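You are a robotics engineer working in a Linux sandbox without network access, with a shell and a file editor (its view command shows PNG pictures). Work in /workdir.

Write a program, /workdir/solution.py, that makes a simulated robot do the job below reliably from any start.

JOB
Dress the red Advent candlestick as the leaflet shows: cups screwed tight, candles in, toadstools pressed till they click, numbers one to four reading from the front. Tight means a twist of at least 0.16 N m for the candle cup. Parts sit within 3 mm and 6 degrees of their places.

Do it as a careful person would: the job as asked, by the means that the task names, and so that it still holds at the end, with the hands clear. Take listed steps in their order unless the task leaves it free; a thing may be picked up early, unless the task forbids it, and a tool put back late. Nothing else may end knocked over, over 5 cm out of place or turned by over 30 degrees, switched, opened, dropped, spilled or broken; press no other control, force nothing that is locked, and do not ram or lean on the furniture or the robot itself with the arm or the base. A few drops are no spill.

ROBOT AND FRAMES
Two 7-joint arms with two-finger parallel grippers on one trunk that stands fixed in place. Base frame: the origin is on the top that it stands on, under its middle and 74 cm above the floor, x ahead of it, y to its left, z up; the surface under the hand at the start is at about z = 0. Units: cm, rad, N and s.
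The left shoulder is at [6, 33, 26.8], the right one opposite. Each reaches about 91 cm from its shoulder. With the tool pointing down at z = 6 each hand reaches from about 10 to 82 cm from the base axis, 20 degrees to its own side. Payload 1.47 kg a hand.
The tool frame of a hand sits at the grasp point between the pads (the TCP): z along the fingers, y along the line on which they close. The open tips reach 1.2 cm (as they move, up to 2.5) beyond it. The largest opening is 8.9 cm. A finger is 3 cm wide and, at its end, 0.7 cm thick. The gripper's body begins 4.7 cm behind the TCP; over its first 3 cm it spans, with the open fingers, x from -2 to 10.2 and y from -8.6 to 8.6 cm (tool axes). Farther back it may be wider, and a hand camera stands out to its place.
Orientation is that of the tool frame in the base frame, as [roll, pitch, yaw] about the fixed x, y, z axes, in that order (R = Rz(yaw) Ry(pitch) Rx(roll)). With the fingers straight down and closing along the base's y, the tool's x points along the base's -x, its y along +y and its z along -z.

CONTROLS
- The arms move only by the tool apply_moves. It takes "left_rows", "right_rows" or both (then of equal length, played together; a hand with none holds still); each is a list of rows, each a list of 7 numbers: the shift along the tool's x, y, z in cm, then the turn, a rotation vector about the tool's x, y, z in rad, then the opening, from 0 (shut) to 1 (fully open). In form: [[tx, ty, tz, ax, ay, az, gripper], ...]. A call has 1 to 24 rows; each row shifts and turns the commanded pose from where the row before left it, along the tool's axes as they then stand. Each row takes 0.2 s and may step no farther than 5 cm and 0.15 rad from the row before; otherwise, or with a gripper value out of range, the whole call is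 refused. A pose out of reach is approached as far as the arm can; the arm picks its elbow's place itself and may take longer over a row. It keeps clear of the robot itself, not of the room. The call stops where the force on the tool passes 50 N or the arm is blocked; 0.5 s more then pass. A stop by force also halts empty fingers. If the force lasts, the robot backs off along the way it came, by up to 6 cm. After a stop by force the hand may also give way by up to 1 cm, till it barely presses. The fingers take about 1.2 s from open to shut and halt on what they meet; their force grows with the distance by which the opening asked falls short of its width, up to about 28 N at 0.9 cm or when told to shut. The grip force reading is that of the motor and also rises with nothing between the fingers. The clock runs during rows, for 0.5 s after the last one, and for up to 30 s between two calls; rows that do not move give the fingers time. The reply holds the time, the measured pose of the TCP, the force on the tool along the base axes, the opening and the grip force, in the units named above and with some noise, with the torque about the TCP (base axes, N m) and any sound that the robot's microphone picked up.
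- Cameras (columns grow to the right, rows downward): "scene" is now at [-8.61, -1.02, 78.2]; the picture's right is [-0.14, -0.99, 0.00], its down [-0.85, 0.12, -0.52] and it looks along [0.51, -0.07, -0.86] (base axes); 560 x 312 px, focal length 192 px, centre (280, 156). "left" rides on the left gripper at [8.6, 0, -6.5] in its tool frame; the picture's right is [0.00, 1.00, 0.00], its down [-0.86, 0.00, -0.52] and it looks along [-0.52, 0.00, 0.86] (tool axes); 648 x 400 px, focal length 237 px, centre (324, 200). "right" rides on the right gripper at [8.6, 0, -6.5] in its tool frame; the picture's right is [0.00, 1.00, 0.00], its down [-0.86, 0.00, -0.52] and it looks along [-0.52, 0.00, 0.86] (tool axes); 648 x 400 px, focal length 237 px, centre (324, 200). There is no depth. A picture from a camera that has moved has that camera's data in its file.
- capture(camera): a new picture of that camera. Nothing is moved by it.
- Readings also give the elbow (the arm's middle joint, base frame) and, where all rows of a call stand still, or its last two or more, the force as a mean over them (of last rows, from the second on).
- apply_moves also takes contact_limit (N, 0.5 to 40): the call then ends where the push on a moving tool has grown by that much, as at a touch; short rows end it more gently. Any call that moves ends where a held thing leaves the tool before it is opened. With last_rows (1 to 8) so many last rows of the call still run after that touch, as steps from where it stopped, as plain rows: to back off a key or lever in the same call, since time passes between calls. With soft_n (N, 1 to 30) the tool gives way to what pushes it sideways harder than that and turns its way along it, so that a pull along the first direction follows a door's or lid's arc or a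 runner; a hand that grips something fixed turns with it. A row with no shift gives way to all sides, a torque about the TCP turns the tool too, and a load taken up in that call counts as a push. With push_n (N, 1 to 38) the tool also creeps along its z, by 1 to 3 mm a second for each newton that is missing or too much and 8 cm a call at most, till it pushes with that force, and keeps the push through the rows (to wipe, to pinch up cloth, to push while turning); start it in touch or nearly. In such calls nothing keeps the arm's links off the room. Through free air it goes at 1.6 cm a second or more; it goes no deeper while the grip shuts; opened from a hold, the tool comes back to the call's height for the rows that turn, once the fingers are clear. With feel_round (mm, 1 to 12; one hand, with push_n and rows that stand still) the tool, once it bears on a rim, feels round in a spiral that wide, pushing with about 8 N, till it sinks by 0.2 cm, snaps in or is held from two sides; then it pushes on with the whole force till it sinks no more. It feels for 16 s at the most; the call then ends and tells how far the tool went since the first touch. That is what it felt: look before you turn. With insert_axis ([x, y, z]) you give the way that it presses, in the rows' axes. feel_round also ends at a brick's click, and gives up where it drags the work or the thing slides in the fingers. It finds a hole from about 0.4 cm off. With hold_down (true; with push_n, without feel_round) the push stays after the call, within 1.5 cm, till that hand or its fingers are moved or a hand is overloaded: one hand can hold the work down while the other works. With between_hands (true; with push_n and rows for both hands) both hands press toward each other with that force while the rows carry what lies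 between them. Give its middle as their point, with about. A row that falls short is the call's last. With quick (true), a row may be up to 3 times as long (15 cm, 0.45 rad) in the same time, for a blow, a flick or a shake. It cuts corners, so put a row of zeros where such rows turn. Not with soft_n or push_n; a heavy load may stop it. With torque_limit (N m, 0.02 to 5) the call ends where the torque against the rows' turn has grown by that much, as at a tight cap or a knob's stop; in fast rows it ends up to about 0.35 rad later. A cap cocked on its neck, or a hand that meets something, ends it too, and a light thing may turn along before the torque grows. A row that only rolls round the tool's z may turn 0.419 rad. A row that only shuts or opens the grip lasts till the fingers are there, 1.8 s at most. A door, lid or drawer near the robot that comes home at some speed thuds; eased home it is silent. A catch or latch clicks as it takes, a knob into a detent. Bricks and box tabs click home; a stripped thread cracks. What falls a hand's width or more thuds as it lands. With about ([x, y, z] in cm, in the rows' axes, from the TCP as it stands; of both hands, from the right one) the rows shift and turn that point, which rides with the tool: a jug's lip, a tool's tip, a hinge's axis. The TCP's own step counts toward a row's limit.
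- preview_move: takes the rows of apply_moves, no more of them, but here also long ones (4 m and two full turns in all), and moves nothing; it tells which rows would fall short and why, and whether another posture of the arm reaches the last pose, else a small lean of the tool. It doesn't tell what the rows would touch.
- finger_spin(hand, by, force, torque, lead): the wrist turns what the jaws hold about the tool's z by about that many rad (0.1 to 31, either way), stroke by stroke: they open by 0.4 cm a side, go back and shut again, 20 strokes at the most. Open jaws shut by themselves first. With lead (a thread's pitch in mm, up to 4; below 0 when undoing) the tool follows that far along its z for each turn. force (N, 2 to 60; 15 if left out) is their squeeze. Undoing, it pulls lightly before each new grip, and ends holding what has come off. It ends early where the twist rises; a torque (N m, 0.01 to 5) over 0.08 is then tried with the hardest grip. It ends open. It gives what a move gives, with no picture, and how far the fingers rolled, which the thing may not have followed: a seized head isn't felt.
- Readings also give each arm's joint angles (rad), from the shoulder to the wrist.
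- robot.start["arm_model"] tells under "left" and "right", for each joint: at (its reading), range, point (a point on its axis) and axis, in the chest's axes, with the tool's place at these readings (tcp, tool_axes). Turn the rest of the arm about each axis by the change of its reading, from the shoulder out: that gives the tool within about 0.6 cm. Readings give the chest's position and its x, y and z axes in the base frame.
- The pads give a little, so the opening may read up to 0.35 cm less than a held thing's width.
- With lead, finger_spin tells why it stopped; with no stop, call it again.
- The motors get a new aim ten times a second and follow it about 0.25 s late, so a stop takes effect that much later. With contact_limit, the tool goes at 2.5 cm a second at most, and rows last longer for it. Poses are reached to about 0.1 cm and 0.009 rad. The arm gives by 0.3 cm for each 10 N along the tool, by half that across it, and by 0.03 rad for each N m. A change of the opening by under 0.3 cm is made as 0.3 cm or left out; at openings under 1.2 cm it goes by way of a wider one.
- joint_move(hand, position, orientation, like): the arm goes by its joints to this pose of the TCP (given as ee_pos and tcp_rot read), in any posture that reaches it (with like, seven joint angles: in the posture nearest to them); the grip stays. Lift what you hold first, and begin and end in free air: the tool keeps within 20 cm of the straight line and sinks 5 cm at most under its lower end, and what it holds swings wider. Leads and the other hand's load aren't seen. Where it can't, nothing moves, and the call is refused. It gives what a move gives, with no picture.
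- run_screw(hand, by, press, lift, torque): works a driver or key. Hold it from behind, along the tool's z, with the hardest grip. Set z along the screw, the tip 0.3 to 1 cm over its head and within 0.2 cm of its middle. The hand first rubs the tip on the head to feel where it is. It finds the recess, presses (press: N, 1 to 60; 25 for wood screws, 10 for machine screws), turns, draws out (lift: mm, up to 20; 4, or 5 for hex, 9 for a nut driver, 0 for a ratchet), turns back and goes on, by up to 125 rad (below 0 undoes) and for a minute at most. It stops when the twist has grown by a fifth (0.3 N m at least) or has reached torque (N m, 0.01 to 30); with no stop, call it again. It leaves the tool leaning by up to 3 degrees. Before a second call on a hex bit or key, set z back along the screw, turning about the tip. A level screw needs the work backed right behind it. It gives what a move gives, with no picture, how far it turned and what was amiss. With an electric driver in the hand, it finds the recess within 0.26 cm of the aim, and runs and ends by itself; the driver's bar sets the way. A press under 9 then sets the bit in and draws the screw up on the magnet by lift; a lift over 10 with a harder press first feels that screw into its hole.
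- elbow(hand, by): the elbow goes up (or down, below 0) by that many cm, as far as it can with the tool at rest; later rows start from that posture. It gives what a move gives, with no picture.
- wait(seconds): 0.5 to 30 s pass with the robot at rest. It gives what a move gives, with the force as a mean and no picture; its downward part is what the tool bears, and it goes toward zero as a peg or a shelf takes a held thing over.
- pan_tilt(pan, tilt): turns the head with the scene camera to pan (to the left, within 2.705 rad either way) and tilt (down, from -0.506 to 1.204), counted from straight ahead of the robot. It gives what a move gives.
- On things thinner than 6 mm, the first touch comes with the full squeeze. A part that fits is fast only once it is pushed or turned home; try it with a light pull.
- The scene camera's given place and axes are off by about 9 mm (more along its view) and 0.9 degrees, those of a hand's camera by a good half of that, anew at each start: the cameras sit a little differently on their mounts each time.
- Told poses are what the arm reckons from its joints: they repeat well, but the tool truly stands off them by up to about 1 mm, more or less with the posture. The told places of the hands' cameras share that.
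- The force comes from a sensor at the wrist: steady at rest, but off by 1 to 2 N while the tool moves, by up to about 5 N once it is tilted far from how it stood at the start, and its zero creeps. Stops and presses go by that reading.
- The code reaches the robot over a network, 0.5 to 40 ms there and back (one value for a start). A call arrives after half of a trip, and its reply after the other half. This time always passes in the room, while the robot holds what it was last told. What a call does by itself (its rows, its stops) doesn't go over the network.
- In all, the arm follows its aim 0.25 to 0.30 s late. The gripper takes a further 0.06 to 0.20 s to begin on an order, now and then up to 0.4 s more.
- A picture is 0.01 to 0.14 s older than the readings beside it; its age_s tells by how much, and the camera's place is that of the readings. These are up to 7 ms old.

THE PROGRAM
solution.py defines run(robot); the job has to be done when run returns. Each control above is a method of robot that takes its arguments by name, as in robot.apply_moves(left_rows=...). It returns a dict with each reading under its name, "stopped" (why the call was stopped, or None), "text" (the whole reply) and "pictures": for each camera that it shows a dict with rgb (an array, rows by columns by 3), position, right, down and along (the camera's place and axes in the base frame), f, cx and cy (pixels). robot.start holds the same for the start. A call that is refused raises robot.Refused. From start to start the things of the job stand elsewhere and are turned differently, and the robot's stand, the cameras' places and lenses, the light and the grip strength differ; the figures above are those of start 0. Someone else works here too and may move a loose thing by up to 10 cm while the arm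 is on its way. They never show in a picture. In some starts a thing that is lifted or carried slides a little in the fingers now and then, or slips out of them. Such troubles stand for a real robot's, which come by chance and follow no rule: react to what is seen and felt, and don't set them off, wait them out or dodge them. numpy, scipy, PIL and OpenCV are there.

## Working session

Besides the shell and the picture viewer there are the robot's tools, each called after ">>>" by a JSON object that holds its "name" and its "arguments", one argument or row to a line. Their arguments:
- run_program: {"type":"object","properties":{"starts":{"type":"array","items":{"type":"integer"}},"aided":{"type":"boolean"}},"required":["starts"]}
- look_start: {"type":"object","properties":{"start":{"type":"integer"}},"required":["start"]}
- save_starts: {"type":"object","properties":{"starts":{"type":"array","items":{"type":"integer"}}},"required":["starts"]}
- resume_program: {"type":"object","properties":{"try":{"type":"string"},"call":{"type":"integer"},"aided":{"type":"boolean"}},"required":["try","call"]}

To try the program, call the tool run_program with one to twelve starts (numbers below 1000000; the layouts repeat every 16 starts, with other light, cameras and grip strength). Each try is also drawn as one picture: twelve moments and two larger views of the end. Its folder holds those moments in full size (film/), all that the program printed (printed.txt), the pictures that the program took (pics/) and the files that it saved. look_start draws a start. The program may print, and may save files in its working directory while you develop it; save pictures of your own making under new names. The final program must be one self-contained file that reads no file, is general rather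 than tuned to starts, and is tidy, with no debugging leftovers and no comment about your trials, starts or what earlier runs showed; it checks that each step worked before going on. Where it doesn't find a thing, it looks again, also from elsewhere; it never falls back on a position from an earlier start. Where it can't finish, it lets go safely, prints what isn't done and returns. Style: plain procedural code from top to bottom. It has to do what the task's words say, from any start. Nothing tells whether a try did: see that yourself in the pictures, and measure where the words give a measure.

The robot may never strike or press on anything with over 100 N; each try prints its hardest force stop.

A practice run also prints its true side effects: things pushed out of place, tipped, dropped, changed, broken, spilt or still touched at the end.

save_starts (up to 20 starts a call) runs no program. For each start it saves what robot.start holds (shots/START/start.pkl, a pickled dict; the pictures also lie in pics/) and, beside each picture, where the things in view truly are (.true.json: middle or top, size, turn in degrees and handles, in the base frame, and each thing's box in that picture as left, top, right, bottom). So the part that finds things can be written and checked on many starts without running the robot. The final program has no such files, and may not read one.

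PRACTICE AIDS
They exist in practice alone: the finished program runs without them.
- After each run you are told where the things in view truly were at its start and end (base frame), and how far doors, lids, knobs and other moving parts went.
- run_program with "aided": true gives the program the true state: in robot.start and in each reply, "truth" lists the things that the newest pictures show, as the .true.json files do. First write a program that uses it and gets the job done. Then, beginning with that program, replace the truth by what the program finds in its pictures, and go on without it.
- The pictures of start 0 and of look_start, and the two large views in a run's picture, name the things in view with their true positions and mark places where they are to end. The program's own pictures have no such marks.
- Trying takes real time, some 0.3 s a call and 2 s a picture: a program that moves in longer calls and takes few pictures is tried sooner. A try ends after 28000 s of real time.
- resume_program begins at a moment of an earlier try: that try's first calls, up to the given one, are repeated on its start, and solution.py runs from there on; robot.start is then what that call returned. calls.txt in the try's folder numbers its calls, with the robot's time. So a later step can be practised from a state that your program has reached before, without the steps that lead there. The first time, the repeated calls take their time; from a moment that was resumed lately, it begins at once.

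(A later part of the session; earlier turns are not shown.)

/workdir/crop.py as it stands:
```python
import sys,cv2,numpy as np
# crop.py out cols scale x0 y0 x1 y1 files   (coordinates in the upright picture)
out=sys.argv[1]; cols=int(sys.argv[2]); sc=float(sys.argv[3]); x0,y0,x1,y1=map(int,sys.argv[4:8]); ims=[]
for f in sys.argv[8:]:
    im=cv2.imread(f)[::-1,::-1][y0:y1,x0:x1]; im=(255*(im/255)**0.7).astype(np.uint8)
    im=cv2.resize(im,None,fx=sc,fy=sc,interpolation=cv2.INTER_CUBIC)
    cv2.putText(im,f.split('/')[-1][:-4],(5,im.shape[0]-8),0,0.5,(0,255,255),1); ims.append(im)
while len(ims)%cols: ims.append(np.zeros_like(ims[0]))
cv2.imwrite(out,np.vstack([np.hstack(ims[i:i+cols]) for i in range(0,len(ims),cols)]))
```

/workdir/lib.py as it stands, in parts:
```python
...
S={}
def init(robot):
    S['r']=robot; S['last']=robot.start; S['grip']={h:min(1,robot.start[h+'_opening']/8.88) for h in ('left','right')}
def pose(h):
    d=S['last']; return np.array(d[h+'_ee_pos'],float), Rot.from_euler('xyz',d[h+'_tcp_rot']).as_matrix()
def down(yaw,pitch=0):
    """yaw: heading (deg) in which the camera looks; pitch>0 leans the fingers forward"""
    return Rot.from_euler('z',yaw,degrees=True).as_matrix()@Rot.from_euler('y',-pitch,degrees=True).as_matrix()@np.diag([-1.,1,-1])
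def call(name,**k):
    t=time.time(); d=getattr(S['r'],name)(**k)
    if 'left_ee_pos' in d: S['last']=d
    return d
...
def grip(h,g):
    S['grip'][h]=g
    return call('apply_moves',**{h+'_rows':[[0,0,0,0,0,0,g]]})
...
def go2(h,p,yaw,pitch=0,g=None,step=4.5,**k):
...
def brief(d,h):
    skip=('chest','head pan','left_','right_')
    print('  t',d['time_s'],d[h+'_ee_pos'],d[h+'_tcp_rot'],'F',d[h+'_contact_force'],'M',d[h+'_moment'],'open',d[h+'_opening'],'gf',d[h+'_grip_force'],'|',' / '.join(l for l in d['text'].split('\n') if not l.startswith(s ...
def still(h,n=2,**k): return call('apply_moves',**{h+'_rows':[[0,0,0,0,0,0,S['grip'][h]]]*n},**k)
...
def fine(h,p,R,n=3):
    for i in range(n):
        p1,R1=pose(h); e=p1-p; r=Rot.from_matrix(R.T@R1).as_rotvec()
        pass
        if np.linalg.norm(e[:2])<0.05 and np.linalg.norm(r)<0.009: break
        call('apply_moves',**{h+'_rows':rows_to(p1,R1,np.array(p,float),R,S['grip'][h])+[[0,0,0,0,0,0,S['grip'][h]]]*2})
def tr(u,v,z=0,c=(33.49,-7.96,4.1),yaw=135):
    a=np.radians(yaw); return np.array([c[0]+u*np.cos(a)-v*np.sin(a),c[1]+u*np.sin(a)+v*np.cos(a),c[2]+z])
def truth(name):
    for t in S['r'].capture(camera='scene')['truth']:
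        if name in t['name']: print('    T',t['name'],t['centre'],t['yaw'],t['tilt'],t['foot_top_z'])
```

>>> {"name": "resume_program", "arguments": {
  "try": "runs/005_start0",
  "call": 65,
  "aided": true
}}

```text
start 0: the program ran to its end; ended at 312 s after 130 calls; force stops 0; side effects: none; picture: runs/006_start0/film.png
truly, at the start (base frame, cm): candle trough middle [33.5, -8.0, 3.1], turned 135.0 degrees; advent candle middle [40.0, 18.5, 6.9], turned -90.0 degrees; advent candle middle [40.0, 27.0, 6.9], turned -90.0 degrees; advent candle middle [47.5, 18.5, 6.9], turned -90.0 degrees; advent candle middle [47.5, 27.0, 6.9], turned -90.0 degrees; number one sign middle [32.0, -41.0, 4.2], turned -90.0 degrees; number two sign middle [24.5, -32.5, 4.2], turned -90.0 degrees; number three sign middle [24.5, -41.0, 4.2], turned -90.0 degrees; number four sign middle [32.0, -32.5, 4.2], turned -90.0 degrees; candle cup middle [22.6, 19.2, 2.8], turned -105.0 degrees; candle cup middle [24.5, 27.0, 2.8], turned -90.0 degrees; candle cup middle [31.7, 20.3, 2.8], turned -16.0 degrees; candle cup middle [32.0, 27.0, 2.8], turned -90.0 degrees; wooden toadstool middle [40.5, -29.5, 3.6], turned -90.0 degrees; wooden toadstool middle [40.5, -36.5, 3.6], turned -90.0 degrees; wooden toadstool middle [37.0, -45.9, 2.4], turned -142.0 degrees
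truly, at the end (base frame, cm): candle trough middle [33.5, -8.0, 3.1], turned 135.0 degrees; advent candle middle [41.0, -18.3, 11.7], turned -46.0 degrees; advent candle middle [40.0, 27.0, 6.9], turned -90.0 degrees; advent candle middle [47.5, 18.5, 6.9], turned -90.0 degrees; advent candle middle [47.5, 27.0, 6.9], turned -90.0 degrees; number one sign middle [32.0, -41.0, 4.2], turned -90.0 degrees; number two sign middle [24.5, -32.5, 4.2], turned -90.0 degrees; number three sign middle [24.5, -41.0, 4.2], turned -90.0 degrees; number four sign middle [26.7, 3.1, 6.0], turned 135.0 degrees; candle cup middle [22.6, 19.2, 2.8], turned -105.0 degrees; candle cup middle [24.5, 27.0, 2.8], turned -90.0 degrees; candle cup middle [31.7, 20.3, 2.8], turned -16.0 degrees; candle cup middle [41.0, -18.3, 6.0], turned -45.0 degrees; wooden toadstool middle [34.6, -6.9, 5.9], turned -46.0 degrees; wooden toadstool middle [40.5, -36.5, 3.6], turned -90.0 degrees; wooden toadstool middle [37.1, -45.9, 2.4], turned -142.0 degrees
ed in row 10 (right hand): the force on the tool changed by as much as was asked; the commanded pose now lies on the row's line, as far along as the tool got
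  t 260.8 [26.73, 3.09, 8.86] [3.14, 0.002, -0.789] F [-0.2, 0.0, 1.3] M [-0.06, -0.02, 0.0] open 0.6 gf 27.3 | stopped in row 10 (right hand): the force on the tool changed by as much as was asked; the commanded pose now lies on the row's line, as far along as the tool got
  t 262.0 [26.73, 3.11, 8.86] [3.14, -0.002, -0.789] F [-1.0, -1.2, 5.4] M [-0.14, 0.0, -0.02] open 0.6 gf 26.9 | 
  t 263.1 [26.73, 3.15, 8.85] [3.14, 0.0, -0.789] F [-1.3, -3.4, 10.1] M [-0.18, 0.06, 0.01] open 0.6 gf 27.3 | 
  t 264.3 [26.74, 3.16, 8.85] [3.14, 0.0, -0.789] F [-3.3, -4.4, 16.3] M [-0.27, 0.09, -0.06] open 0.6 gf 27.3 | 
    T number four sign [26.7, 3.1, 6.0] 135.0 0 [2.9, 9.0]
  t 276.6 [39.97, 18.46, 11.08] [3.14, -0.003, -0.784] F [0.3, -0.1, 0.1] M [0.01, 0.06, 0.01] open 2.2 gf 28.1 | 
  t 279.4 [40.03, 18.5, 14.03] [3.135, 0.002, -0.784] F [0.1, -0.3, -0.4] M [0.04, 0.02, 0.0] open 2.2 gf 28.1 | 
    T advent candle [25.1, 12.0, 17.8] -45.0 0 [11.8, 23.7]
    T advent candle [40.0, 27.0, 6.9] -90.0 0 [0.9, 12.8]
    T advent candle [47.5, 18.5, 6.9] -90.0 0 [0.9, 12.8]
    T advent candle [47.5, 27.0, 6.9] -90.0 0 [0.9, 12.8]
STOPPED stopped in row 13 (left hand): the force on the tool changed by as much as was asked; the commanded pose now lies on the row's line, as far along as the tool got
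  t 303.4 [41.01, -18.25, 15.89] [3.14, -0.004, 0.002] F [0.2, -0.1, 0.9] M [0.05, 0.02, 0.01] open 2.2 gf 27.2 | stopped in row 13 (left hand): the force on the tool changed by as much as was asked; the commanded pose now lies on the row's line, as far along as the tool got
  t 304.5 [41.01, -18.26, 15.89] [-3.142, -0.004, 0.002] F [-0.3, 0.9, 3.9] M [0.13, 0.06, 0.01] open 2.2 gf 28.3 | 
  t 305.7 [41.02, -18.3, 15.89] [-3.14, -0.002, 0.002] F [-1.5, 3.0, 9.7] M [0.29, 0.16, 0.01] open 2.2 gf 27.7 | 
  t 306.8 [41.03, -18.3, 15.88] [-3.141, -0.004, 0.002] F [-2.5, 4.0, 15.1] M [0.37, 0.22, 0.01] open 2.2 gf 27.9 | 
  t 308.0 [41.08, -18.38, 15.89] [-3.141, -0.004, 0.0] F [-4.8, 8.1, 23.8] M [0.52, 0.32, -0.01] open 2.2 gf 27.5 | 
    T advent candle [41.0, -18.3, 11.7] -46.0 0 [5.7, 17.6]
    T advent candle [40.0, 27.0, 6.9] -90.0 0 [0.9, 12.8]
    T advent candle [47.5, 18.5, 6.9] -90.0 0 [0.9, 12.8]
    T advent candle [47.5, 27.0, 6.9] -90.0 0 [0.9, 12.8]
    T candle trough [33.5, -8.0, 3.1] 135.0 0 [0.9, 5.2]
```

```bash
cd /workdir; R=runs/006_start0; head -30 $R/printed.txt | cut -c1-190; python3 crop.py v/a.png 5 2.0 230 60 420 270 $R/toad_{open,own,side,over,done}.png $R/sign_{above,own,side,side2,done}.png $R/cand_{above,own,side,over,done}.png
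```

```text
  t 161.5 [40.98, -18.28, 8.7] [3.138, 0.003, 0.0] F [-0.2, -0.4, 0.3] M [-0.02, 0.0, 0.04] open 3.0 gf 28.2 | 
  t 162.7 [40.99, -18.28, 8.7] [3.138, 0.004, -0.007] F [0.1, -0.5, 0.1] M [0.01, 0.0, 0.34] open 3.0 gf 28.5 | 
  t 163.8 [41.01, -18.28, 8.7] [3.138, 0.004, -0.021] F [0.8, -0.7, 0.1] M [0.01, 0.0, 0.42] open 3.0 gf 27.5 | 
  t 165.0 [41.03, -18.28, 8.7] [3.14, 0.003, -0.033] F [0.9, -0.7, 0.0] M [0.02, 0.03, 0.51] open 3.0 gf 28.1 | 
  t 166.2 [41.05, -18.29, 8.66] [3.14, 0.003, -0.045] F [0.6, -0.7, 0.0] M [0.02, -0.01, 0.47] open 3.0 gf 27.9 | 
  t 167.3 [41.02, -18.29, 8.66] [3.14, 0.002, -0.063] F [-0.2, -0.2, 0.2] M [0.02, -0.01, 0.5] open 3.04 gf 27.6 | 
  t 168.5 [41.04, -18.29, 8.66] [3.14, 0.002, -0.077] F [0.7, -0.6, 0.0] M [0.02, -0.01, 0.4] open 3.04 gf 27.7 | 
  t 169.6 [41.03, -18.29, 8.66] [3.14, 0.0, -0.075] F [2.8, -1.2, 0.1] M [0.0, -0.02, 0.06] open 3.04 gf 28.0 | 
  t 170.8 [41.03, -18.29, 8.66] [3.14, 0.0, -0.07] F [0.3, 0.3, 0.2] M [0.01, -0.01, -0.06] open 3.04 gf 28.2 | 
  t 171.9 [41.03, -18.29, 8.66] [3.14, 0.0, -0.054] F [0.0, 0.3, 0.1] M [0.01, -0.03, -0.06] open 3.04 gf 27.9 | 
  t 186.9 [40.47, -29.44, 6.26] [-3.141, -0.002, 0.007] F [0.0, 0.1, 0.4] M [0.0, -0.01, 0.0] open 2.96 gf 28.1 | 
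  t 189.3 [40.53, -29.51, 7.98] [3.142, -0.002, -0.003] F [0.0, 0.1, -0.2] M [-0.01, -0.01, 0.0] open 2.96 gf 28.2 | 
    T wooden toadstool [25.0, -12.0, 13.4] -1.0 0 [10.9, 15.9]
    T wooden toadstool [40.5, -36.5, 3.6] -90.0 0 [1.1, 6.1]
    T wooden toadstool [37.1, -45.9, 2.4] -142.0 92 [0.5, 4.3]
STOPPED stopped in row 6 (right hand): the force on the tool changed by as much as was asked; the commanded pose now lies on the row's line, as far along as the tool got
  t 212.5 [34.38, -7.12, 9.02] [-3.14, 0.002, 0.782] F [0.5, 0.3, 0.7] M [0.0, 0.01, 0.01] open 2.96 gf 27.8 | stopped in row 6 (right hand): the force on the tool changed by as much as was 
  t 213.7 [34.39, -7.07, 8.95] [-3.14, 0.002, 0.782] F [-0.3, 0.0, 3.9] M [-0.08, 0.05, 0.01] open 2.96 gf 28.1 | 
  t 214.8 [34.39, -7.06, 8.66] [-3.14, 0.0, 0.782] F [-0.5, -0.3, 6.9] M [-0.07, 0.0, 0.0] open 2.96 gf 27.6 | 
  t 216.0 [34.56, -6.91, 8.5] [-3.14, -0.004, 0.782] F [-0.9, -1.1, 13.3] M [-0.11, 0.07, 0.01] open 2.96 gf 27.9 | 
  t 217.2 [34.66, -6.83, 8.41] [-3.14, -0.01, 0.78] F [-2.9, -4.0, 24.4] M [-0.1, 0.08, 0.0] open 2.96 gf 27.6 | 
  t 218.3 [34.74, -6.77, 7.94] [-3.14, -0.014, 0.782] F [-3.2, -2.6, 25.8] M [-0.05, 0.05, 0.01] open 2.96 gf 27.8 | 
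    T wooden toadstool [34.6, -6.9, 5.8] -46.0 8 [3.2, 8.5]
    T wooden toadstool [40.5, -36.5, 3.6] -90.0 0 [1.1, 6.1]
    T wooden toadstool [37.1, -45.9, 2.4] -142.0 92 [0.5, 4.3]
  t 229.6 [32.0, -32.52, 7.06] [3.14, -0.002, 1.571] F [0.0, 0.0, 0.4] M [-0.01, 0.0, 0.0] open 0.6 gf 27.7 | 
  t 232.0 [32.08, -32.51, 9.04] [3.14, -0.004, 1.571] F [-0.3, 0.3, 0.3] M [-0.06, -0.05, 0.0] open 0.6 gf 27.0 | 
    T number four sign [24.9, -12.0, 13.1] -90.0 0 [10.0, 16.2]
STOPPED stopped in row 10 (right hand): the force on the tool changed by as much as was asked; the commanded pose now lies on the row's line, as far along as the tool got
  t 260.8 [26.73, 3.09, 8.86] [3.14, 0.002, -0.789] F [-0.2, 0.0, 1.3] M [-0.06, -0.02, 0.0] open 0.6 gf 27.3 | stopped in row 10 (right hand): the force on the tool changed by as much as wa
```

View /workdir/v/a.png

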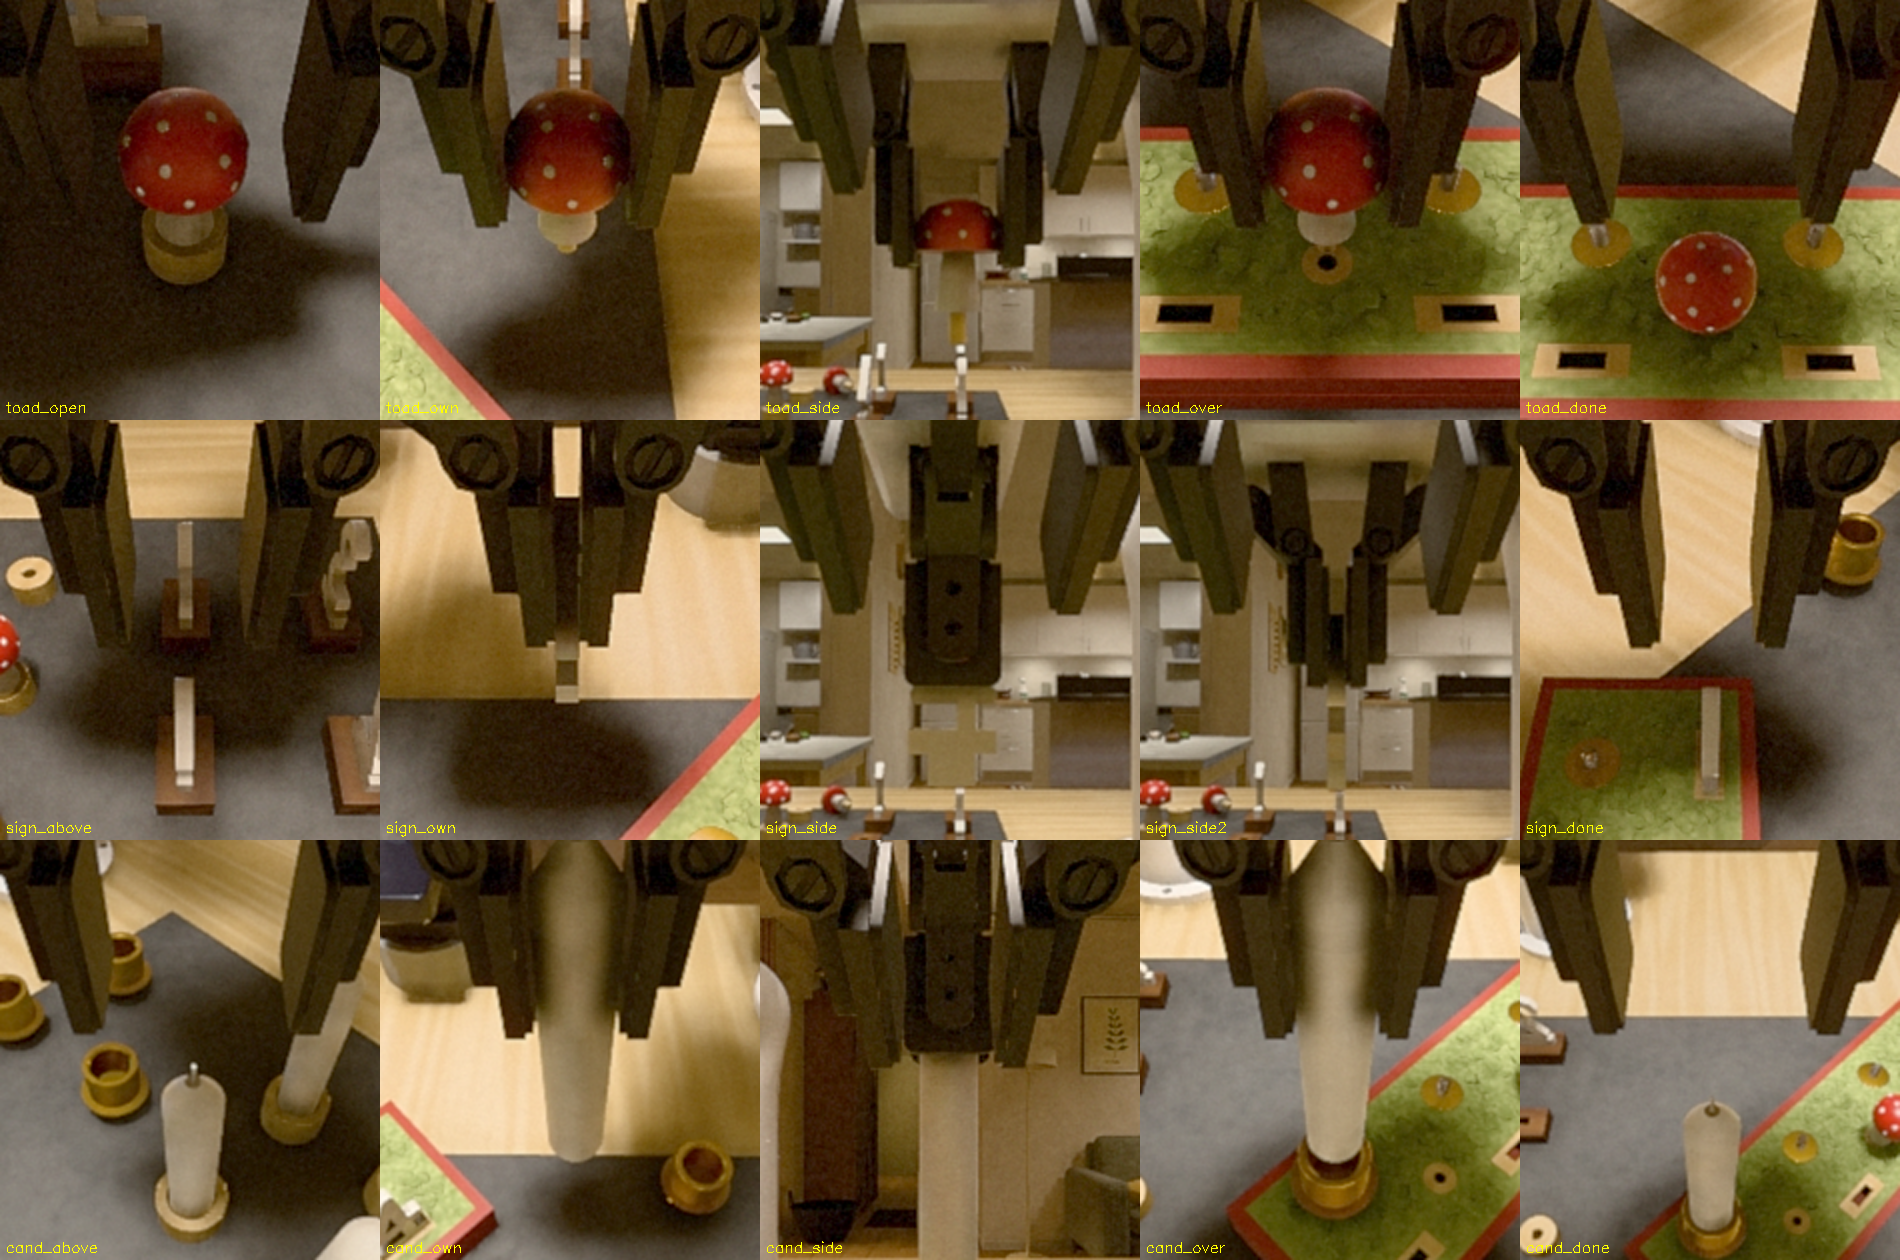

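```bash
cd /workdir; sed -n '96,120p' runs/006_start0/calls.txt | tr '\n' ';'; ls runs/006_start0/pics | tr '\n' ' ' | head -c 600
python3 - <<'EOF'
s=open('lib.py').read()
s=s.replace("    t=time.time(); d=getattr(S['r'],name)(**k)\n","    t=time.time(); t0=S['last']['time_s']; d=getattr(S['r'],name)(**k)\n    w=S.setdefault('w',{}).setdefault(name,[0,0,0]); w[0]+=1; w[1]+=time.time()-t; w[2]+=d.get('time_s',t0)-t0\n")
open('lib.py','w').write(s)
EOF
```

```text
96 194.4 s wait;97 194.4 s capture;98 198.8 s apply_moves;99 199.8 s wait;100 199.8 s capture;101 199.9 s capture;102 203.4 s apply_moves;103 205.4 s apply_moves;104 206.3 s apply_moves;105 207.5 s apply_moves;106 208.6 s apply_moves;107 209.8 s apply_moves;108 210.8 s wait;109 210.8 s capture;110 212.5 s apply_moves;111 213.7 s apply_moves;112 214.8 s apply_moves;113 216.0 s apply_moves;114 217.2 s apply_moves;115 218.3 s apply_moves;116 219.9 s apply_moves;117 220.8 s apply_moves;118 221.9 s wait;119 221.9 s capture;120 221.9 s capture;099_right.json 099_right.png 106_right.json 106_right.png 109_right.json 109_right.png 115_right.json 115_right.png 118_left.json 118_left.png 119_scene.json 119_scene.png 128_right.json 128_right.png 138_right.json 138_right.png 139_scene.json 139_scene.png 142_right.json 142_right.png 146_right.json 146_right.png 149_right.json 149_right.png 155_right.json 155_right.png 158_left.json 158_left.png 161_left.json 161_left.png 162_scene.json 162_scene.png 169_right.json 169_right.png 178_right.json 178_right.png 179_scene.json 179_scene.png 183_left.json 183_left.png 186_left.json 186_left.png 1
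```

```bash
cd /workdir; cat > main.py <<'EOF'
def run(robot):
    init(robot); h='right'; S['grip'][h]=0; t0=time.time()
    print(robot.preview_move(right_rows=[[0,0,0,0,0,0,0]])['text'])
    print(robot.preview_move(right_rows=[[0,0,-100,0,0,0,0]]))
    brief(go2(h,tr(0,-1.2,3),-135,step=0.3,contact_limit=3),h)
    p0,R0=pose(h)
    for f in (3,5,7,9,11,14,17,20,24,28):
        p,R=pose(h); e=R.T@((p0-p)*[1,1,0])
        d=call('apply_moves',right_rows=[[e[0],e[1],0,0,0,0,0]]+[[0]*7]*3,push_n=f); brief(d,h)
        if 'click' in d['text']: break
    truth('toad'); brief(still(h),h)
    grip(h,0.5); go2(h,p0+[0,0,6],-135); truth('toad')
    # second one: seat lightly, let go, press with shut fingertips
    go2(h,[40.5,-36.5,12],-135,g=0.55); go2(h,[40.5,-36.5,6.3],-135); grip(h,0); go2(h,[40.5,-36.5,12],-135)
    p=tr(8.4,-1.2,6); go2(h,p+[0,0,4],-135); go2(h,p,-135); fine(h,p,down(-135))
    brief(go2(h,tr(8.4,-1.2,3),-135,step=0.3,contact_limit=3),h)
    grip(h,0.5); go2(h,p+[0,0,3],-135); truth('toad'); grip(h,0.0)
    brief(go2(h,tr(8.4,-1.2,5),-135,step=0.3,contact_limit=3),h)
    for f in (3,5,7,9,11,14,17,20,24,28):
        d=still(h,4,push_n=f); brief(d,h)
        if 'click' in d['text']: break
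    go2(h,p+[0,0,5],-135); truth('toad')
    # drag the trough by a stud
    p=tr(4.2,2,2.7); go2(h,p+[0,0,8],-135,g=0.25); go2(h,p,-135); brief(grip(h,0),h)
    brief(go2(h,p+[0,4,0],-135,step=0.5),h); brief(go2(h,p+[0,9,0],-135,step=0.5),h); grip(h,.25); go2(h,p+[0,9,15],-135); truth('trough')
    print(S['w'],time.time()-t0)
EOF
cat lib.py main.py > solution.py
```

```text
(no output)
```

>>> {"name": "resume_program", "arguments": {
  "try": "runs/006_start0",
  "call": 108,
  "aided": true
}}

```text
start 0: the program ran to its end; ended at 275 s after 50 calls; force stops 0; side effects: none; picture: runs/007_start0/film.png
truly, at the start (base frame, cm): candle trough middle [33.5, -8.0, 3.1], turned 135.0 degrees; advent candle middle [40.0, 18.5, 6.9], turned -90.0 degrees; advent candle middle [40.0, 27.0, 6.9], turned -90.0 degrees; advent candle middle [47.5, 18.5, 6.9], turned -90.0 degrees; advent candle middle [47.5, 27.0, 6.9], turned -90.0 degrees; number one sign middle [32.0, -41.0, 4.2], turned -90.0 degrees; number two sign middle [24.5, -32.5, 4.2], turned -90.0 degrees; number three sign middle [24.5, -41.0, 4.2], turned -90.0 degrees; number four sign middle [32.0, -32.5, 4.2], turned -90.0 degrees; candle cup middle [22.6, 19.2, 2.8], turned -105.0 degrees; candle cup middle [24.5, 27.0, 2.8], turned -90.0 degrees; candle cup middle [31.7, 20.3, 2.8], turned -16.0 degrees; candle cup middle [32.0, 27.0, 2.8], turned -90.0 degrees; wooden toadstool middle [40.5, -29.5, 3.6], turned -90.0 degrees; wooden toadstool middle [40.5, -36.5, 3.6], turned -90.0 degrees; wooden toadstool middle [37.0, -45.9, 2.4], turned -142.0 degrees
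truly, at the end (base frame, cm): candle trough middle [32.9, 0.0, 3.1], turned 123.0 degrees; advent candle middle [40.0, 18.5, 6.9], turned -90.0 degrees; advent candle middle [40.0, 27.0, 6.9], turned -90.0 degrees; advent candle middle [47.5, 18.5, 6.9], turned -90.0 degrees; advent candle middle [47.5, 27.0, 6.9], turned -90.0 degrees; number one sign middle [32.0, -41.0, 4.2], turned -90.0 degrees; number two sign middle [24.5, -32.5, 4.2], turned -90.0 degrees; number three sign middle [24.5, -41.0, 4.2], turned -90.0 degrees; number four sign middle [32.0, -32.5, 4.2], turned -90.0 degrees; candle cup middle [22.6, 19.2, 2.8], turned -105.0 degrees; candle cup middle [24.5, 27.0, 2.8], turned -90.0 degrees; candle cup middle [31.7, 20.3, 2.8], turned -16.0 degrees; candle cup middle [38.1, -11.7, 6.0], turned -57.0 degrees; wooden toadstool middle [34.0, 0.7, 5.4], turned -58.0 degrees; wooden toadstool middle [29.4, 7.7, 5.4], turned -102.0 degrees; wooden toadstool middle [37.1, -45.9, 2.4], turned -142.0 degrees
 far along as the tool got
    T wooden toadstool [34.4, -7.1, 5.4] -46.0 1 [2.9, 8.0]
    T wooden toadstool [28.4, -1.2, 6.3] -90.0 1 [3.8, 8.8]
    T wooden toadstool [37.1, -45.9, 2.4] -142.0 92 [0.5, 4.3]
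STOPPED stopped in row 9 (right hand): the force on the tool changed by as much as was asked; the commanded pose now lies on the row's line, as far along as the tool got
  t 249.2 [28.42, -1.16, 11.21] [3.14, 0.0, 0.785] F [0.2, 0.1, 0.4] M [-0.03, 0.02, 0.01] open 0.0 gf 21.7 | stopped in row 9 (right hand): the force on the tool changed by as much as was asked; the commanded pose now lies on the row's line, as far along as the tool got
  t 250.6 [28.51, -1.1, 11.14] [-3.138, -0.002, 0.786] F [0.7, -0.4, 4.1] M [-0.01, 0.07, 0.01] open 0.0 gf 21.8 | 
  t 251.9 [28.49, -1.07, 11.12] [-3.136, -0.002, 0.784] F [0.6, -0.2, 5.4] M [-0.03, 0.03, 0.01] open 0.0 gf 21.7 | 
  t 253.3 [28.51, -1.06, 10.95] [-3.136, -0.002, 0.784] F [0.1, -0.5, 5.6] M [-0.01, 0.0, 0.01] open 0.0 gf 21.9 | 
  t 254.7 [28.53, -1.04, 10.92] [-3.136, -0.003, 0.786] F [0.0, -0.1, 8.4] M [-0.04, -0.02, 0.01] open 0.0 gf 22.2 | 
  t 256.0 [28.59, -0.97, 10.84] [-3.136, -0.006, 0.786] F [-0.1, 0.2, 11.0] M [-0.1, -0.01, 0.0] open 0.0 gf 22.0 | 
  t 257.4 [28.66, -0.86, 10.8] [-3.136, -0.009, 0.784] F [0.4, 0.2, 13.8] M [-0.08, -0.05, 0.01] open 0.0 gf 22.4 | 
  t 258.7 [28.68, -0.87, 10.71] [-3.136, -0.009, 0.784] F [0.0, -0.8, 17.0] M [-0.1, 0.0, 0.01] open 0.0 gf 21.9 | 
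  t 260.1 [28.64, -0.95, 10.37] [-3.136, -0.007, 0.784] F [-0.6, -2.2, 16.1] M [-0.13, 0.04, 0.01] open 0.0 gf 21.6 | heard: snap
  t 261.5 [28.65, -0.94, 10.37] [-3.136, -0.005, 0.783] F [-2.8, -5.3, 24.3] M [-0.2, 0.13, 0.01] open 0.0 gf 22.2 | 
  t 262.8 [28.68, -0.93, 10.37] [-3.136, -0.005, 0.783] F [-3.7, -7.1, 28.7] M [-0.26, 0.15, 0.02] open 0.0 gf 22.1 | 
    T wooden toadstool [34.4, -7.1, 5.4] -46.0 1 [2.9, 8.0]
    T wooden toadstool [28.4, -1.1, 5.4] -89.0 1 [2.9, 8.0]
    T wooden toadstool [37.1, -45.9, 2.4] -142.0 92 [0.5, 4.3]
  t 267.1 [29.14, -6.42, 6.82] [-3.138, -0.002, 0.785] F [-0.5, 0.8, 0.7] M [-0.01, -0.01, 0.0] open 0.56 gf 27.1 | 
  t 269.4 [29.18, -2.78, 6.84] [3.133, 0.004, 0.784] F [1.3, -8.3, 5.8] M [-0.13, -0.05, 0.02] open 0.56 gf 27.6 | 
  t 272.2 [29.03, 2.52, 6.79] [3.14, 0.009, 0.784] F [0.0, -9.4, 5.1] M [-0.21, -0.04, 0.0] open 0.56 gf 27.2 | 
    T candle trough [32.9, 0.0, 3.1] 123.0 0 [0.9, 5.2]
{'apply_moves': [43, 99.13577914237976, 64.30000000000001]} 101.51797533035278
```

```bash
cd /workdir; cat runs/007_start0/printed.txt | cut -c1-230 | grep -v STOPPED
```

```text
every row is in reach
{'stopped': None, 'text': 'right hand would fall short: row 1 (row 1: the arm is stretched; short by 50.9 cm and 0.0 rad; no clear posture reaches the last pose from here)', 'right hand would fall short': 'row 1 (row 1: the arm is
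  t 212.7 [34.37, -7.1, 8.98] [-3.14, 0.002, 0.782] F [0.3, 0.3, 0.4] M [0.01, 0.0, 0.02] open 2.96 gf 28.0 | stopped in row 6 (right hand): the force on the tool changed by as much as was asked; the commanded pose now lies on the
  t 214.0 [34.4, -7.09, 8.94] [-3.138, 0.0, 0.782] F [-0.5, 2.0, 2.6] M [0.04, 0.02, 0.01] open 2.96 gf 28.1 | 
  t 215.4 [34.4, -7.1, 8.91] [-3.14, 0.0, 0.778] F [0.7, 0.2, 4.8] M [-0.05, -0.02, 0.01] open 2.96 gf 27.6 | 
  t 216.7 [34.36, -7.1, 8.83] [-3.138, -0.002, 0.78] F [0.1, 0.6, 6.5] M [0.01, -0.02, 0.01] open 2.96 gf 27.5 | 
  t 218.1 [34.36, -7.09, 8.56] [-3.14, 0.002, 0.778] F [-0.3, -1.5, 9.2] M [-0.08, 0.02, 0.0] open 2.96 gf 28.4 | 
  t 219.4 [34.37, -7.1, 8.54] [-3.138, 0.0, 0.78] F [-0.9, -0.4, 9.8] M [-0.01, 0.03, 0.01] open 2.96 gf 28.2 | 
  t 220.8 [34.43, -7.04, 8.5] [-3.138, -0.002, 0.78] F [-1.7, -0.9, 13.3] M [-0.06, 0.05, 0.01] open 2.96 gf 27.9 | 
  t 222.2 [34.49, -6.98, 8.43] [-3.14, -0.005, 0.78] F [-0.8, -0.8, 15.9] M [-0.05, 0.07, 0.01] open 2.96 gf 27.3 | 
  t 223.5 [34.44, -7.06, 8.09] [-3.14, -0.012, 0.78] F [-1.5, -1.6, 20.0] M [-0.02, -0.01, 0.0] open 2.96 gf 27.9 | heard: snap
  t 224.9 [34.44, -7.07, 8.09] [-3.138, -0.012, 0.782] F [-2.7, -1.3, 24.0] M [-0.02, 0.05, 0.01] open 2.96 gf 27.8 | 
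  t 226.2 [34.44, -7.04, 7.85] [-3.14, -0.016, 0.78] F [-2.0, -2.3, 25.4] M [-0.02, -0.02, 0.0] open 2.96 gf 28.1 | 
    T wooden toadstool [34.4, -7.0, 5.4] -46.0 3 [2.9, 8.0]
    T wooden toadstool [40.5, -36.5, 3.6] -90.0 0 [1.1, 6.1]
    T wooden toadstool [37.1, -45.9, 2.4] -142.0 92 [0.5, 4.3]
  t 227.2 [34.43, -7.04, 7.84] [-3.14, -0.016, 0.78] F [-1.9, -2.2, 25.3] M [-0.02, -0.02, 0.0] open 2.96 gf 27.7 | 
    T wooden toadstool [34.4, -7.1, 5.4] -46.0 1 [2.9, 8.0]
    T wooden toadstool [40.5, -36.5, 3.6] -90.0 0 [1.1, 6.1]
    T wooden toadstool [37.1, -45.9, 2.4] -142.0 92 [0.5, 4.3]
  t 242.7 [28.39, -1.2, 8.93] [3.14, 0.0, 0.786] F [0.1, 0.1, -0.3] M [0.01, 0.01, 0.01] open 2.88 gf 27.9 | stopped in row 6 (right hand): the force on the tool changed by as much as was asked; the commanded pose now lies on the 
    T wooden toadstool [34.4, -7.1, 5.4] -46.0 1 [2.9, 8.0]
    T wooden toadstool [28.4, -1.2, 6.3] -90.0 1 [3.8, 8.8]
    T wooden toadstool [37.1, -45.9, 2.4] -142.0 92 [0.5, 4.3]
  t 249.2 [28.42, -1.16, 11.21] [3.14, 0.0, 0.785] F [0.2, 0.1, 0.4] M [-0.03, 0.02, 0.01] open 0.0 gf 21.7 | stopped in row 9 (right hand): the force on the tool changed by as much as was asked; the commanded pose now lies on the
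  t 250.6 [28.51, -1.1, 11.14] [-3.138, -0.002, 0.786] F [0.7, -0.4, 4.1] M [-0.01, 0.07, 0.01] open 0.0 gf 21.8 | 
  t 251.9 [28.49, -1.07, 11.12] [-3.136, -0.002, 0.784] F [0.6, -0.2, 5.4] M [-0.03, 0.03, 0.01] open 0.0 gf 21.7 | 
  t 253.3 [28.51, -1.06, 10.95] [-3.136, -0.002, 0.784] F [0.1, -0.5, 5.6] M [-0.01, 0.0, 0.01] open 0.0 gf 21.9 | 
  t 254.7 [28.53, -1.04, 10.92] [-3.136, -0.003, 0.786] F [0.0, -0.1, 8.4] M [-0.04, -0.02, 0.01] open 0.0 gf 22.2 | 
  t 256.0 [28.59, -0.97, 10.84] [-3.136, -0.006, 0.786] F [-0.1, 0.2, 11.0] M [-0.1, -0.01, 0.0] open 0.0 gf 22.0 | 
  t 257.4 [28.66, -0.86, 10.8] [-3.136, -0.009, 0.784] F [0.4, 0.2, 13.8] M [-0.08, -0.05, 0.01] open 0.0 gf 22.4 | 
  t 258.7 [28.68, -0.87, 10.71] [-3.136, -0.009, 0.784] F [0.0, -0.8, 17.0] M [-0.1, 0.0, 0.01] open 0.0 gf 21.9 | 
  t 260.1 [28.64, -0.95, 10.37] [-3.136, -0.007, 0.784] F [-0.6, -2.2, 16.1] M [-0.13, 0.04, 0.01] open 0.0 gf 21.6 | heard: snap
  t 261.5 [28.65, -0.94, 10.37] [-3.136, -0.005, 0.783] F [-2.8, -5.3, 24.3] M [-0.2, 0.13, 0.01] open 0.0 gf 22.2 | 
  t 262.8 [28.68, -0.93, 10.37] [-3.136, -0.005, 0.783] F [-3.7, -7.1, 28.7] M [-0.26, 0.15, 0.02] open 0.0 gf 22.1 | 
    T wooden toadstool [34.4, -7.1, 5.4] -46.0 1 [2.9, 8.0]
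    T wooden toadstool [28.4, -1.1, 5.4] -89.0 1 [2.9, 8.0]
    T wooden toadstool [37.1, -45.9, 2.4] -142.0 92 [0.5, 4.3]
  t 267.1 [29.14, -6.42, 6.82] [-3.138, -0.002, 0.785] F [-0.5, 0.8, 0.7] M [-0.01, -0.01, 0.0] open 0.56 gf 27.1 | 
  t 269.4 [29.18, -2.78, 6.84] [3.133, 0.004, 0.784] F [1.3, -8.3, 5.8] M [-0.13, -0.05, 0.02] open 0.56 gf 27.6 | 
  t 272.2 [29.03, 2.52, 6.79] [3.14, 0.009, 0.784] F [0.0, -9.4, 5.1] M [-0.21, -0.04, 0.0] open 0.56 gf 27.2 | 
    T candle trough [32.9, 0.0, 3.1] 123.0 0 [0.9, 5.2]
{'apply_moves': [43, 99.13577914237976, 64.30000000000001]} 101.51797533035278
```

```bash
cd /workdir; mkdir -p src; cat > src/a_head.py <<'EOF'
"""Dresses the Advent candlestick in the leaflet's order: cups, toadstools, numbers, candles.

Lengths are in cm, poses are 4 x 4 matrices in the base frame. A part's frame has its origin
in the middle of its lower end and z up its axis. The trough's frame lies in the middle of
its top, with x to the right and y to the back, as seen from its front.
"""
import cv2
import numpy as np
from scipy.ndimage import gaussian_filter1d
from scipy.optimize import least_squares
from scipy.spatial.transform import Rotation

SIDE = {"left": 1, "right": -1}
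FULL_OPENING = 8.88
BOARD_TOP = 0.94
TROUGH_HEIGHT = 3.16
UP = np.array([0.0, 0.0, 1.0])
FINGERS_DOWN = np.diag([-1.0, 1.0, -1.0, 1.0])

state = {}


# ---------------------------------------------------------------- poses

def frame(place=(0, 0, 0), turn=(0, 0, 0)):
    """The pose with this place and this rotation vector."""
    pose = np.eye(4)
    pose[:3, :3] = Rotation.from_rotvec(np.array(turn, float)).as_matrix()
    pose[:3, 3] = place
    return pose


def inverse(pose):
    return np.linalg.inv(pose)


def carry(pose, points):
    return np.asarray(points, float) @ pose[:3, :3].T + pose[:3, 3]


def shifted(pose, by):
    return frame(by) @ pose


def raised(pose, by):
    return shifted(pose, by * UP)


def turn_of(pose):
    return Rotation.from_matrix(pose[:3, :3]).as_rotvec()


def unit(v):
    return v / (np.linalg.norm(v, axis=-1, keepdims=True) + 1e-12)


def tilt_of(pose):
    return np.arccos(np.clip(pose[2, 2], -1, 1))


def tool_pose(place, heading, lean=0.0, roll=0.0):
    """Fingers down, the camera looking along heading; lean swings the fingers away from the camera."""
    pose = frame(place)
    pose[:3, :3] = Rotation.from_euler("ZXY", [heading, roll, -lean]).as_matrix()
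    return pose @ FINGERS_DOWN


def tool_angles(pose):
    heading, roll, lean = Rotation.from_matrix((pose @ FINGERS_DOWN)[:3, :3]).as_euler("ZXY")
    return np.array([heading, -lean, roll])


EOF
cat > src/b_move.py <<'EOF'
# ---------------------------------------------------------------- moving the arms

def order(name, **arguments):
    reply = getattr(state["robot"], name)(**arguments)
    if "left_ee_pos" in reply:
        state["reading"] = reply
    return reply


def reading(hand, name):
    return state["reading"][hand + "_" + name]


def tool(hand):
    pose = frame(reading(hand, "ee_pos"))
    pose[:3, :3] = Rotation.from_euler("xyz", reading(hand, "tcp_rot")).as_matrix()
    return pose


def azimuth(hand, pose):
    """Direction from the shoulder to the wrist."""
    wrist = carry(pose, [0, 0, -20])
    return np.arctan2(wrist[1] - 33 * SIDE[hand], wrist[0] - 6)


def wrist_angle(hand, pose):
    """About where the last joint stands with the tool in this pose and the elbow up."""
    return (SIDE[hand] * (tool_angles(pose)[0] - azimuth(hand, pose))) % (2 * np.pi) - np.pi


def unwound(hand, pose, joint):
    """The tool's angles, with the heading counted through as the last joint sees it."""
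    angles = tool_angles(pose)
    middle = azimuth(hand, pose) + SIDE[hand] * (np.pi + joint)
    angles[0] += 2 * np.pi * np.round((middle - angles[0]) / (2 * np.pi))
    return angles


def rows_through(start, poses, opening):
    rows = []
    for pose in poses:
        step = inverse(start) @ pose
        rows.append([*step[:3, 3].tolist(), *turn_of(step).tolist(), float(opening / FULL_OPENING)])
        start = pose
    return rows


def line(start, end, step=4.5):
    turn = turn_of(inverse(start) @ end)
    way = end[:3, 3] - start[:3, 3]
    count = int(max(1, np.ceil(np.linalg.norm(way) / step), np.ceil(np.linalg.norm(turn) / 0.14)))
    return [shifted(start, way * k / count) @ frame(turn=turn * k / count) for k in range(1, count + 1)]


def sweep(hand, start, end):
    """Poses from start to end that turn the way the wrist can go."""
    first = unwound(hand, start, reading(hand, "joint angles")[6])
    turn = unwound(hand, end, wrist_angle(hand, end)) - first
    way = end[:3, 3] - start[:3, 3]
    count = int(max(1, np.ceil(np.linalg.norm(way) / 4.5), np.ceil(np.linalg.norm(turn) / 0.135)))
    return [tool_pose(start[:3, 3] + way * k / count, *(first + turn * k / count)) for k in range(1, count + 1)]


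def follow(hand, poses, opening=None, **options):
    """Leads the tool through the poses. Returns the reply of the last call made."""
    if opening is not None:
        state["opening"][hand] = opening
    for first in range(0, len(poses), 24):
        part = poses[first:first + 24]
        rows = rows_through(state["aim"][hand], part, state["opening"][hand])
        reply = order("apply_moves", **{hand + "_rows": rows}, **options)
        off = tool(hand)[:3, 3] - part[-1][:3, 3]
        twist = turn_of(inverse(part[-1]) @ tool(hand))
        if reply["stopped"] or options or np.linalg.norm(off) > 0.4 or np.linalg.norm(twist) > 0.04:
            state["aim"][hand] = tool(hand)
        else:
            state["aim"][hand] = shifted(part[-1], 0.4 * off) @ frame(turn=0.4 * twist)
        if reply["stopped"]:
            break
    return reply


def move(hand, pose, step=4.5, opening=None, **options):
    return follow(hand, line(state["aim"][hand], pose, step), opening, **options)


def set_fingers(hand, opening):
    state["opening"][hand] = opening
    return order("apply_moves", **{hand + "_rows": [[0, 0, 0, 0, 0, 0, float(opening / FULL_OPENING)]]})


def arrived(hand, pose, within=0.4):
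    miss = inverse(pose) @ tool(hand)
    return np.linalg.norm(miss[:3, 3]) < within and np.linalg.norm(turn_of(miss)) < 0.04


def settle_at(hand, pose):
    """Corrects the tool's place until it stands over the pose to about half a millimetre."""
    for _ in range(4):
        reply = follow(hand, line(state["aim"][hand], pose) + [pose])
        off = tool(hand)[:3, 3] - pose[:3, 3]
        if reply["stopped"] or np.linalg.norm(off[:2]) < 0.06 and arrived(hand, pose):
            break
    return reply


# ---------------------------------------------------------------- keeping clear

def fingertip(opening):
    """How far the tips stand beyond the TCP."""
    return np.sqrt(5.5 ** 2 - (opening / 2 - 0.9) ** 2) - 3.0


def hand_boxes(opening):
    """The hand as boxes in the tool frame: lower and upper corner of each."""
    tip, gap = fingertip(opening), opening / 2
    boxes = [[[-2.2, -5.2, -8], [2.2, 5.2, -4.7]], [[-3.8, -5.2, -15], [3.8, 5.2, -8]],
             [[-5, -5, -27], [5, 5, -15]], [[3.8, -1.7, -10], [10.2, 1.7, -4.7]]]
    for near, far, top, end in ((0, 0.7, -1, 0), (0, 1.3, -4, -1), (0, 2.2, -5.2, -4), (0.5, 4.3, -8, -5.2)):
        for a, b in ((gap + near, gap + far), (-gap - far, -gap - near)):
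            boxes.append([[-1.5, a, tip + top], [1.5, b, tip + end]])
    return np.array(boxes)


def hand_points(opening):
    points = []
    for low, high in hand_boxes(opening):
        axes = [np.linspace(a, b, int(np.ceil((b - a) / (1.6 if high[2] > -6 else 3))) + 1) for a, b in zip(low, high)]
        points.append(np.stack(np.meshgrid(*axes), -1).reshape(-1, 3))
    return np.concatenate(points)


def clearance(points, posts):
    """Least distance of the points from upright posts, given as rows of x, y, radius and top."""
    points = points[points[:, 2] < posts[:, 3].max() + 4]
    if not len(points):
        return 4.0
    aside = np.linalg.norm(points[:, None, :2] - posts[None, :, :2], axis=2) - posts[:, 2]
    return min(4.0, np.maximum(aside, points[:, 2:] - posts[:, 3]).min())


def route(hand, goal, body, posts):
    """Up, across and down to the goal, as low as lets the body (tool frame) pass over the posts."""
    start = state["aim"][hand]
    ends = sorted([start[2, 3], goal[2, 3]])
    for height in np.arange(ends[0], 45, 1.5):
        over_start, over_goal = (raised(p, max(0, height - p[2, 3])) for p in (start, goal))
        across = sweep(hand, over_start, over_goal)
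        if all(clearance(carry(p, body), posts) > 1.5 for p in across[:-1]) and height > ends[0] - 1:
            if len(across) == 1 or clearance(carry(over_start, body), posts) > 1.5 < clearance(carry(over_goal, body), posts):
                break
    poses = []
    if height > start[2, 3] + 0.01:
        poses += line(start, over_start, 3) + [over_start]
    poses += across
    if height > goal[2, 3] + 0.01:
        poses += [over_goal] + line(over_goal, goal, 3)
    return poses


EOF
cat > src/dev.py <<'EOF'
import time, pickle
np.set_printoptions(precision=2, suppress=True, linewidth=200)
def begin(robot):
    state.update(robot=robot, reading=robot.start, shots=0, t0=time.time())
    state["aim"]={h:tool(h) for h in SIDE}; state["opening"]={h:min(FULL_OPENING,reading(h,"opening")) for h in SIDE}
def log(*a): print(f'[{state["reading"]["time_s"]:.0f}]',*a)
def extra(d):
    return ' / '.join(l for l in d['text'].split('\n') if not l.startswith(('chest','head pan','left_','right_','time_s')) and 'joints allow' not in l)
def snap(h,name):
    if h!='scene': order('wait',seconds=0.5)
    d=order('capture',camera=h); p=d['pictures'][h]; state['shots']+=1
    pickle.dump({'pic':p,'hand':h,'tool':tool(h) if h!='scene' else None,'opening':reading(h,'opening') if h!='scene' else None,'truth':d.get('truth')},open(f'{state["shots"]:03d}_{name}.pkl','wb'))
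    return d
def true_pose(t):
    P=frame(t['centre'],[0,0,np.radians(t['yaw'])]); return P@frame([0,0,-t['size'][2]/2])
EOF
cat > src/probe.py <<'EOF'
def posts_of(things,skip=None):
    out=[[35,0,200,BOARD_TOP]]
    for t in things:
        if t is skip or 'board' in t['name'] or 'leaflet' in t['name']: continue
        if 'trough' in t['name']:
            P=true_pose(t); out+=[[*carry(P,[u,v,0])[:2],3,5.2] for u in np.linspace(-14.5,14.5,11) for v in (-2.5,2.5)]
        else: out.append([*t['centre'][:2],t['size'][0]/2+(1 if t['tilt']>20 else 0),t['foot_top_z'][1]])
    return np.array(out)
def view(target,dist,heading,lean):
    P=tool_pose([0,0,0],heading,lean); cam=np.array(target,float)-dist*P[:3,:3]@np.array([-0.517,0,0.856])
    return shifted(P,cam-P[:3,:3]@np.array([8.6,0,-6.5]))
def go(h,goal,things,opening=None,load=None,skip=None):
    body=hand_points(state['opening'][h])
    if load: body=np.r_[body,[[x,y,load] for x in (-2,2) for y in (-2,2)]]
    d=follow(h,route(h,goal,body,posts_of(things,skip)),opening)
    if d['stopped'] or extra(d) or not arrived(h,goal): log('  !!',h,extra(d),goal[:3,3],tool(h)[:3,3],reading(h,'joint angles'),reading(h,'elbow'))
    return d
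def update(things,d):
    for t in d['truth']:
        c=[u for u in things if u['name']==t['name']]
        dist=[np.linalg.norm(np.subtract(u['centre'],t['centre'])) for u in c]
        if not c or min(dist)>0.35: log('  CHANGED/new',t['name'],t['centre'],t['yaw'],t['tilt'])
def run(robot):
    begin(robot); things=list(robot.start['truth'])
    home={h:tool_pose([26,50*s,27],s*np.pi*0.75) for h,s in SIDE.items()}
    for h in SIDE: go(h,home[h],things)
    order('pan_tilt',pan=0,tilt=1.1)
    things=[t for t in snap('scene','scene')['truth']]
    for t in robot.start['truth']:
        if not any(np.allclose(t['centre'],u['centre'],atol=.3) for u in things): things.append(t)
    T=true_pose([t for t in things if 'trough' in t['name']][0]); T[2,3]=4.1
    for h,s in SIDE.items():
        az=azimuth(h,T@FINGERS_DOWN)
        for i,(rel,lean) in enumerate([(70,-15),(160,0),(250,-15)]):
            go(h,view(T[:3,3],23,az+s*np.radians(rel),np.radians(lean)),things); snap(h,f'cal_{h}')
        kinds=[('cup',5.4,4.8),('advent',11.2,4.4)] if h=='left' else [('toadstool',6.3,4.8),('sign',7.0,2.6)]
        for kind,z,w in kinds:
            parts=[t for t in things if kind in t['name']]
            c=np.mean([t['centre'] for t in parts],0)
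            go(h,view(c,30,s*np.radians(120),np.radians(-25)),things); snap(h,f'survey_{kind}')
            if kind=='sign': go(h,view(c,22,np.radians(-180),np.radians(5)),things); snap(h,f'survey_{kind}')
            for k,t in enumerate(parts):
                if t['tilt']>20:
                    go(h,view(t['centre'],17,s*np.radians(150),np.radians(-10)),things); snap(h,'lying'); continue
                heads=np.radians(t['yaw']+np.array([0,180])) if kind=='sign' else np.radians(np.arange(0,360,15))
                cand=[tool_pose([*t['centre'][:2],z],a) for a in heads]
                sc=[min(1.2,clearance(carry(p,hand_points(w)),posts_of(things,t)))-0.1*abs(wrist_angle(h,p))-10*(abs(wrist_angle(h,p))>2.7) for p in cand]
                G=cand[int(np.argmax(sc))]
                log(t['name'],t['centre'],'heading',np.degrees(tool_angles(G)[0]).round(),'score',round(max(sc),2))
                go(h,raised(G,t['foot_top_z'][1]-z+5),things,w); d=snap(h,f'hover_{kind}'); update(things,d)
                if not any(u['name']==t['name'] and np.allclose(u['centre'],t['centre'],atol=.35) for u in d['truth']): log('  gone'); continue
                d=move(h,G,2); update(things,d); set_fingers(h,0); d=snap(h,f'grip_{kind}')
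                def inhand(d):
                    c=[(carry(inverse(tool(h)),u['centre']),u) for u in d['truth'] if u['name']==t['name']]
                    if not c: return 'unseen'
                    p,u=min(c,key=lambda a:np.linalg.norm(a[0])); return p,u['tilt'],reading(h,'opening'),reading(h,'grip_force')
                log('  grip',*inhand(d)); d=move(h,raised(G,2.5),1)
                if extra(d): log('  !!',extra(d))
                u,v=[(k-1.5)*8.4,2] if h=='left' else ([(k-1)*8.4,-1.2] if kind!='sign' else [(k-1.5)*8.4,-3])
                O=tool_pose(carry(T,[u,v,z-0.9+(4.5 if kind=='advent' else 2)]),tool_angles(G)[0])
                if abs(wrist_angle(h,O))>2.5: O=tool_pose(O[:3,3],s*np.pi)
                d=go(h,O,things,load=z-0.9,skip=t); d=snap(h,f'over_{kind}'); r=inhand(d); log('  over',*r, reading(h,'joint angles'),reading(h,'elbow'))
                if reading(h,'opening')<0.3:
                    for u in snap('scene','lost')['truth']:
                        if u['name']==t['name']: log('   lost:',u)
                    set_fingers(h,w); continue
                d=go(h,raised(G,2.5),things,load=z-0.9,skip=t); log('  back',*inhand(d))
                d=move(h,raised(G,0.1),1,contact_limit=5); set_fingers(h,w); move(h,raised(G,t['foot_top_z'][1]-z+4))
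        go(h,home[h],things)
    log('wall',time.time()-state['t0'],state['t0']%10000)
EOF
cat src/a_head.py src/b_move.py src/dev.py src/probe.py > solution.py; python3 -c "import solution"
```

```text
(no output)
```

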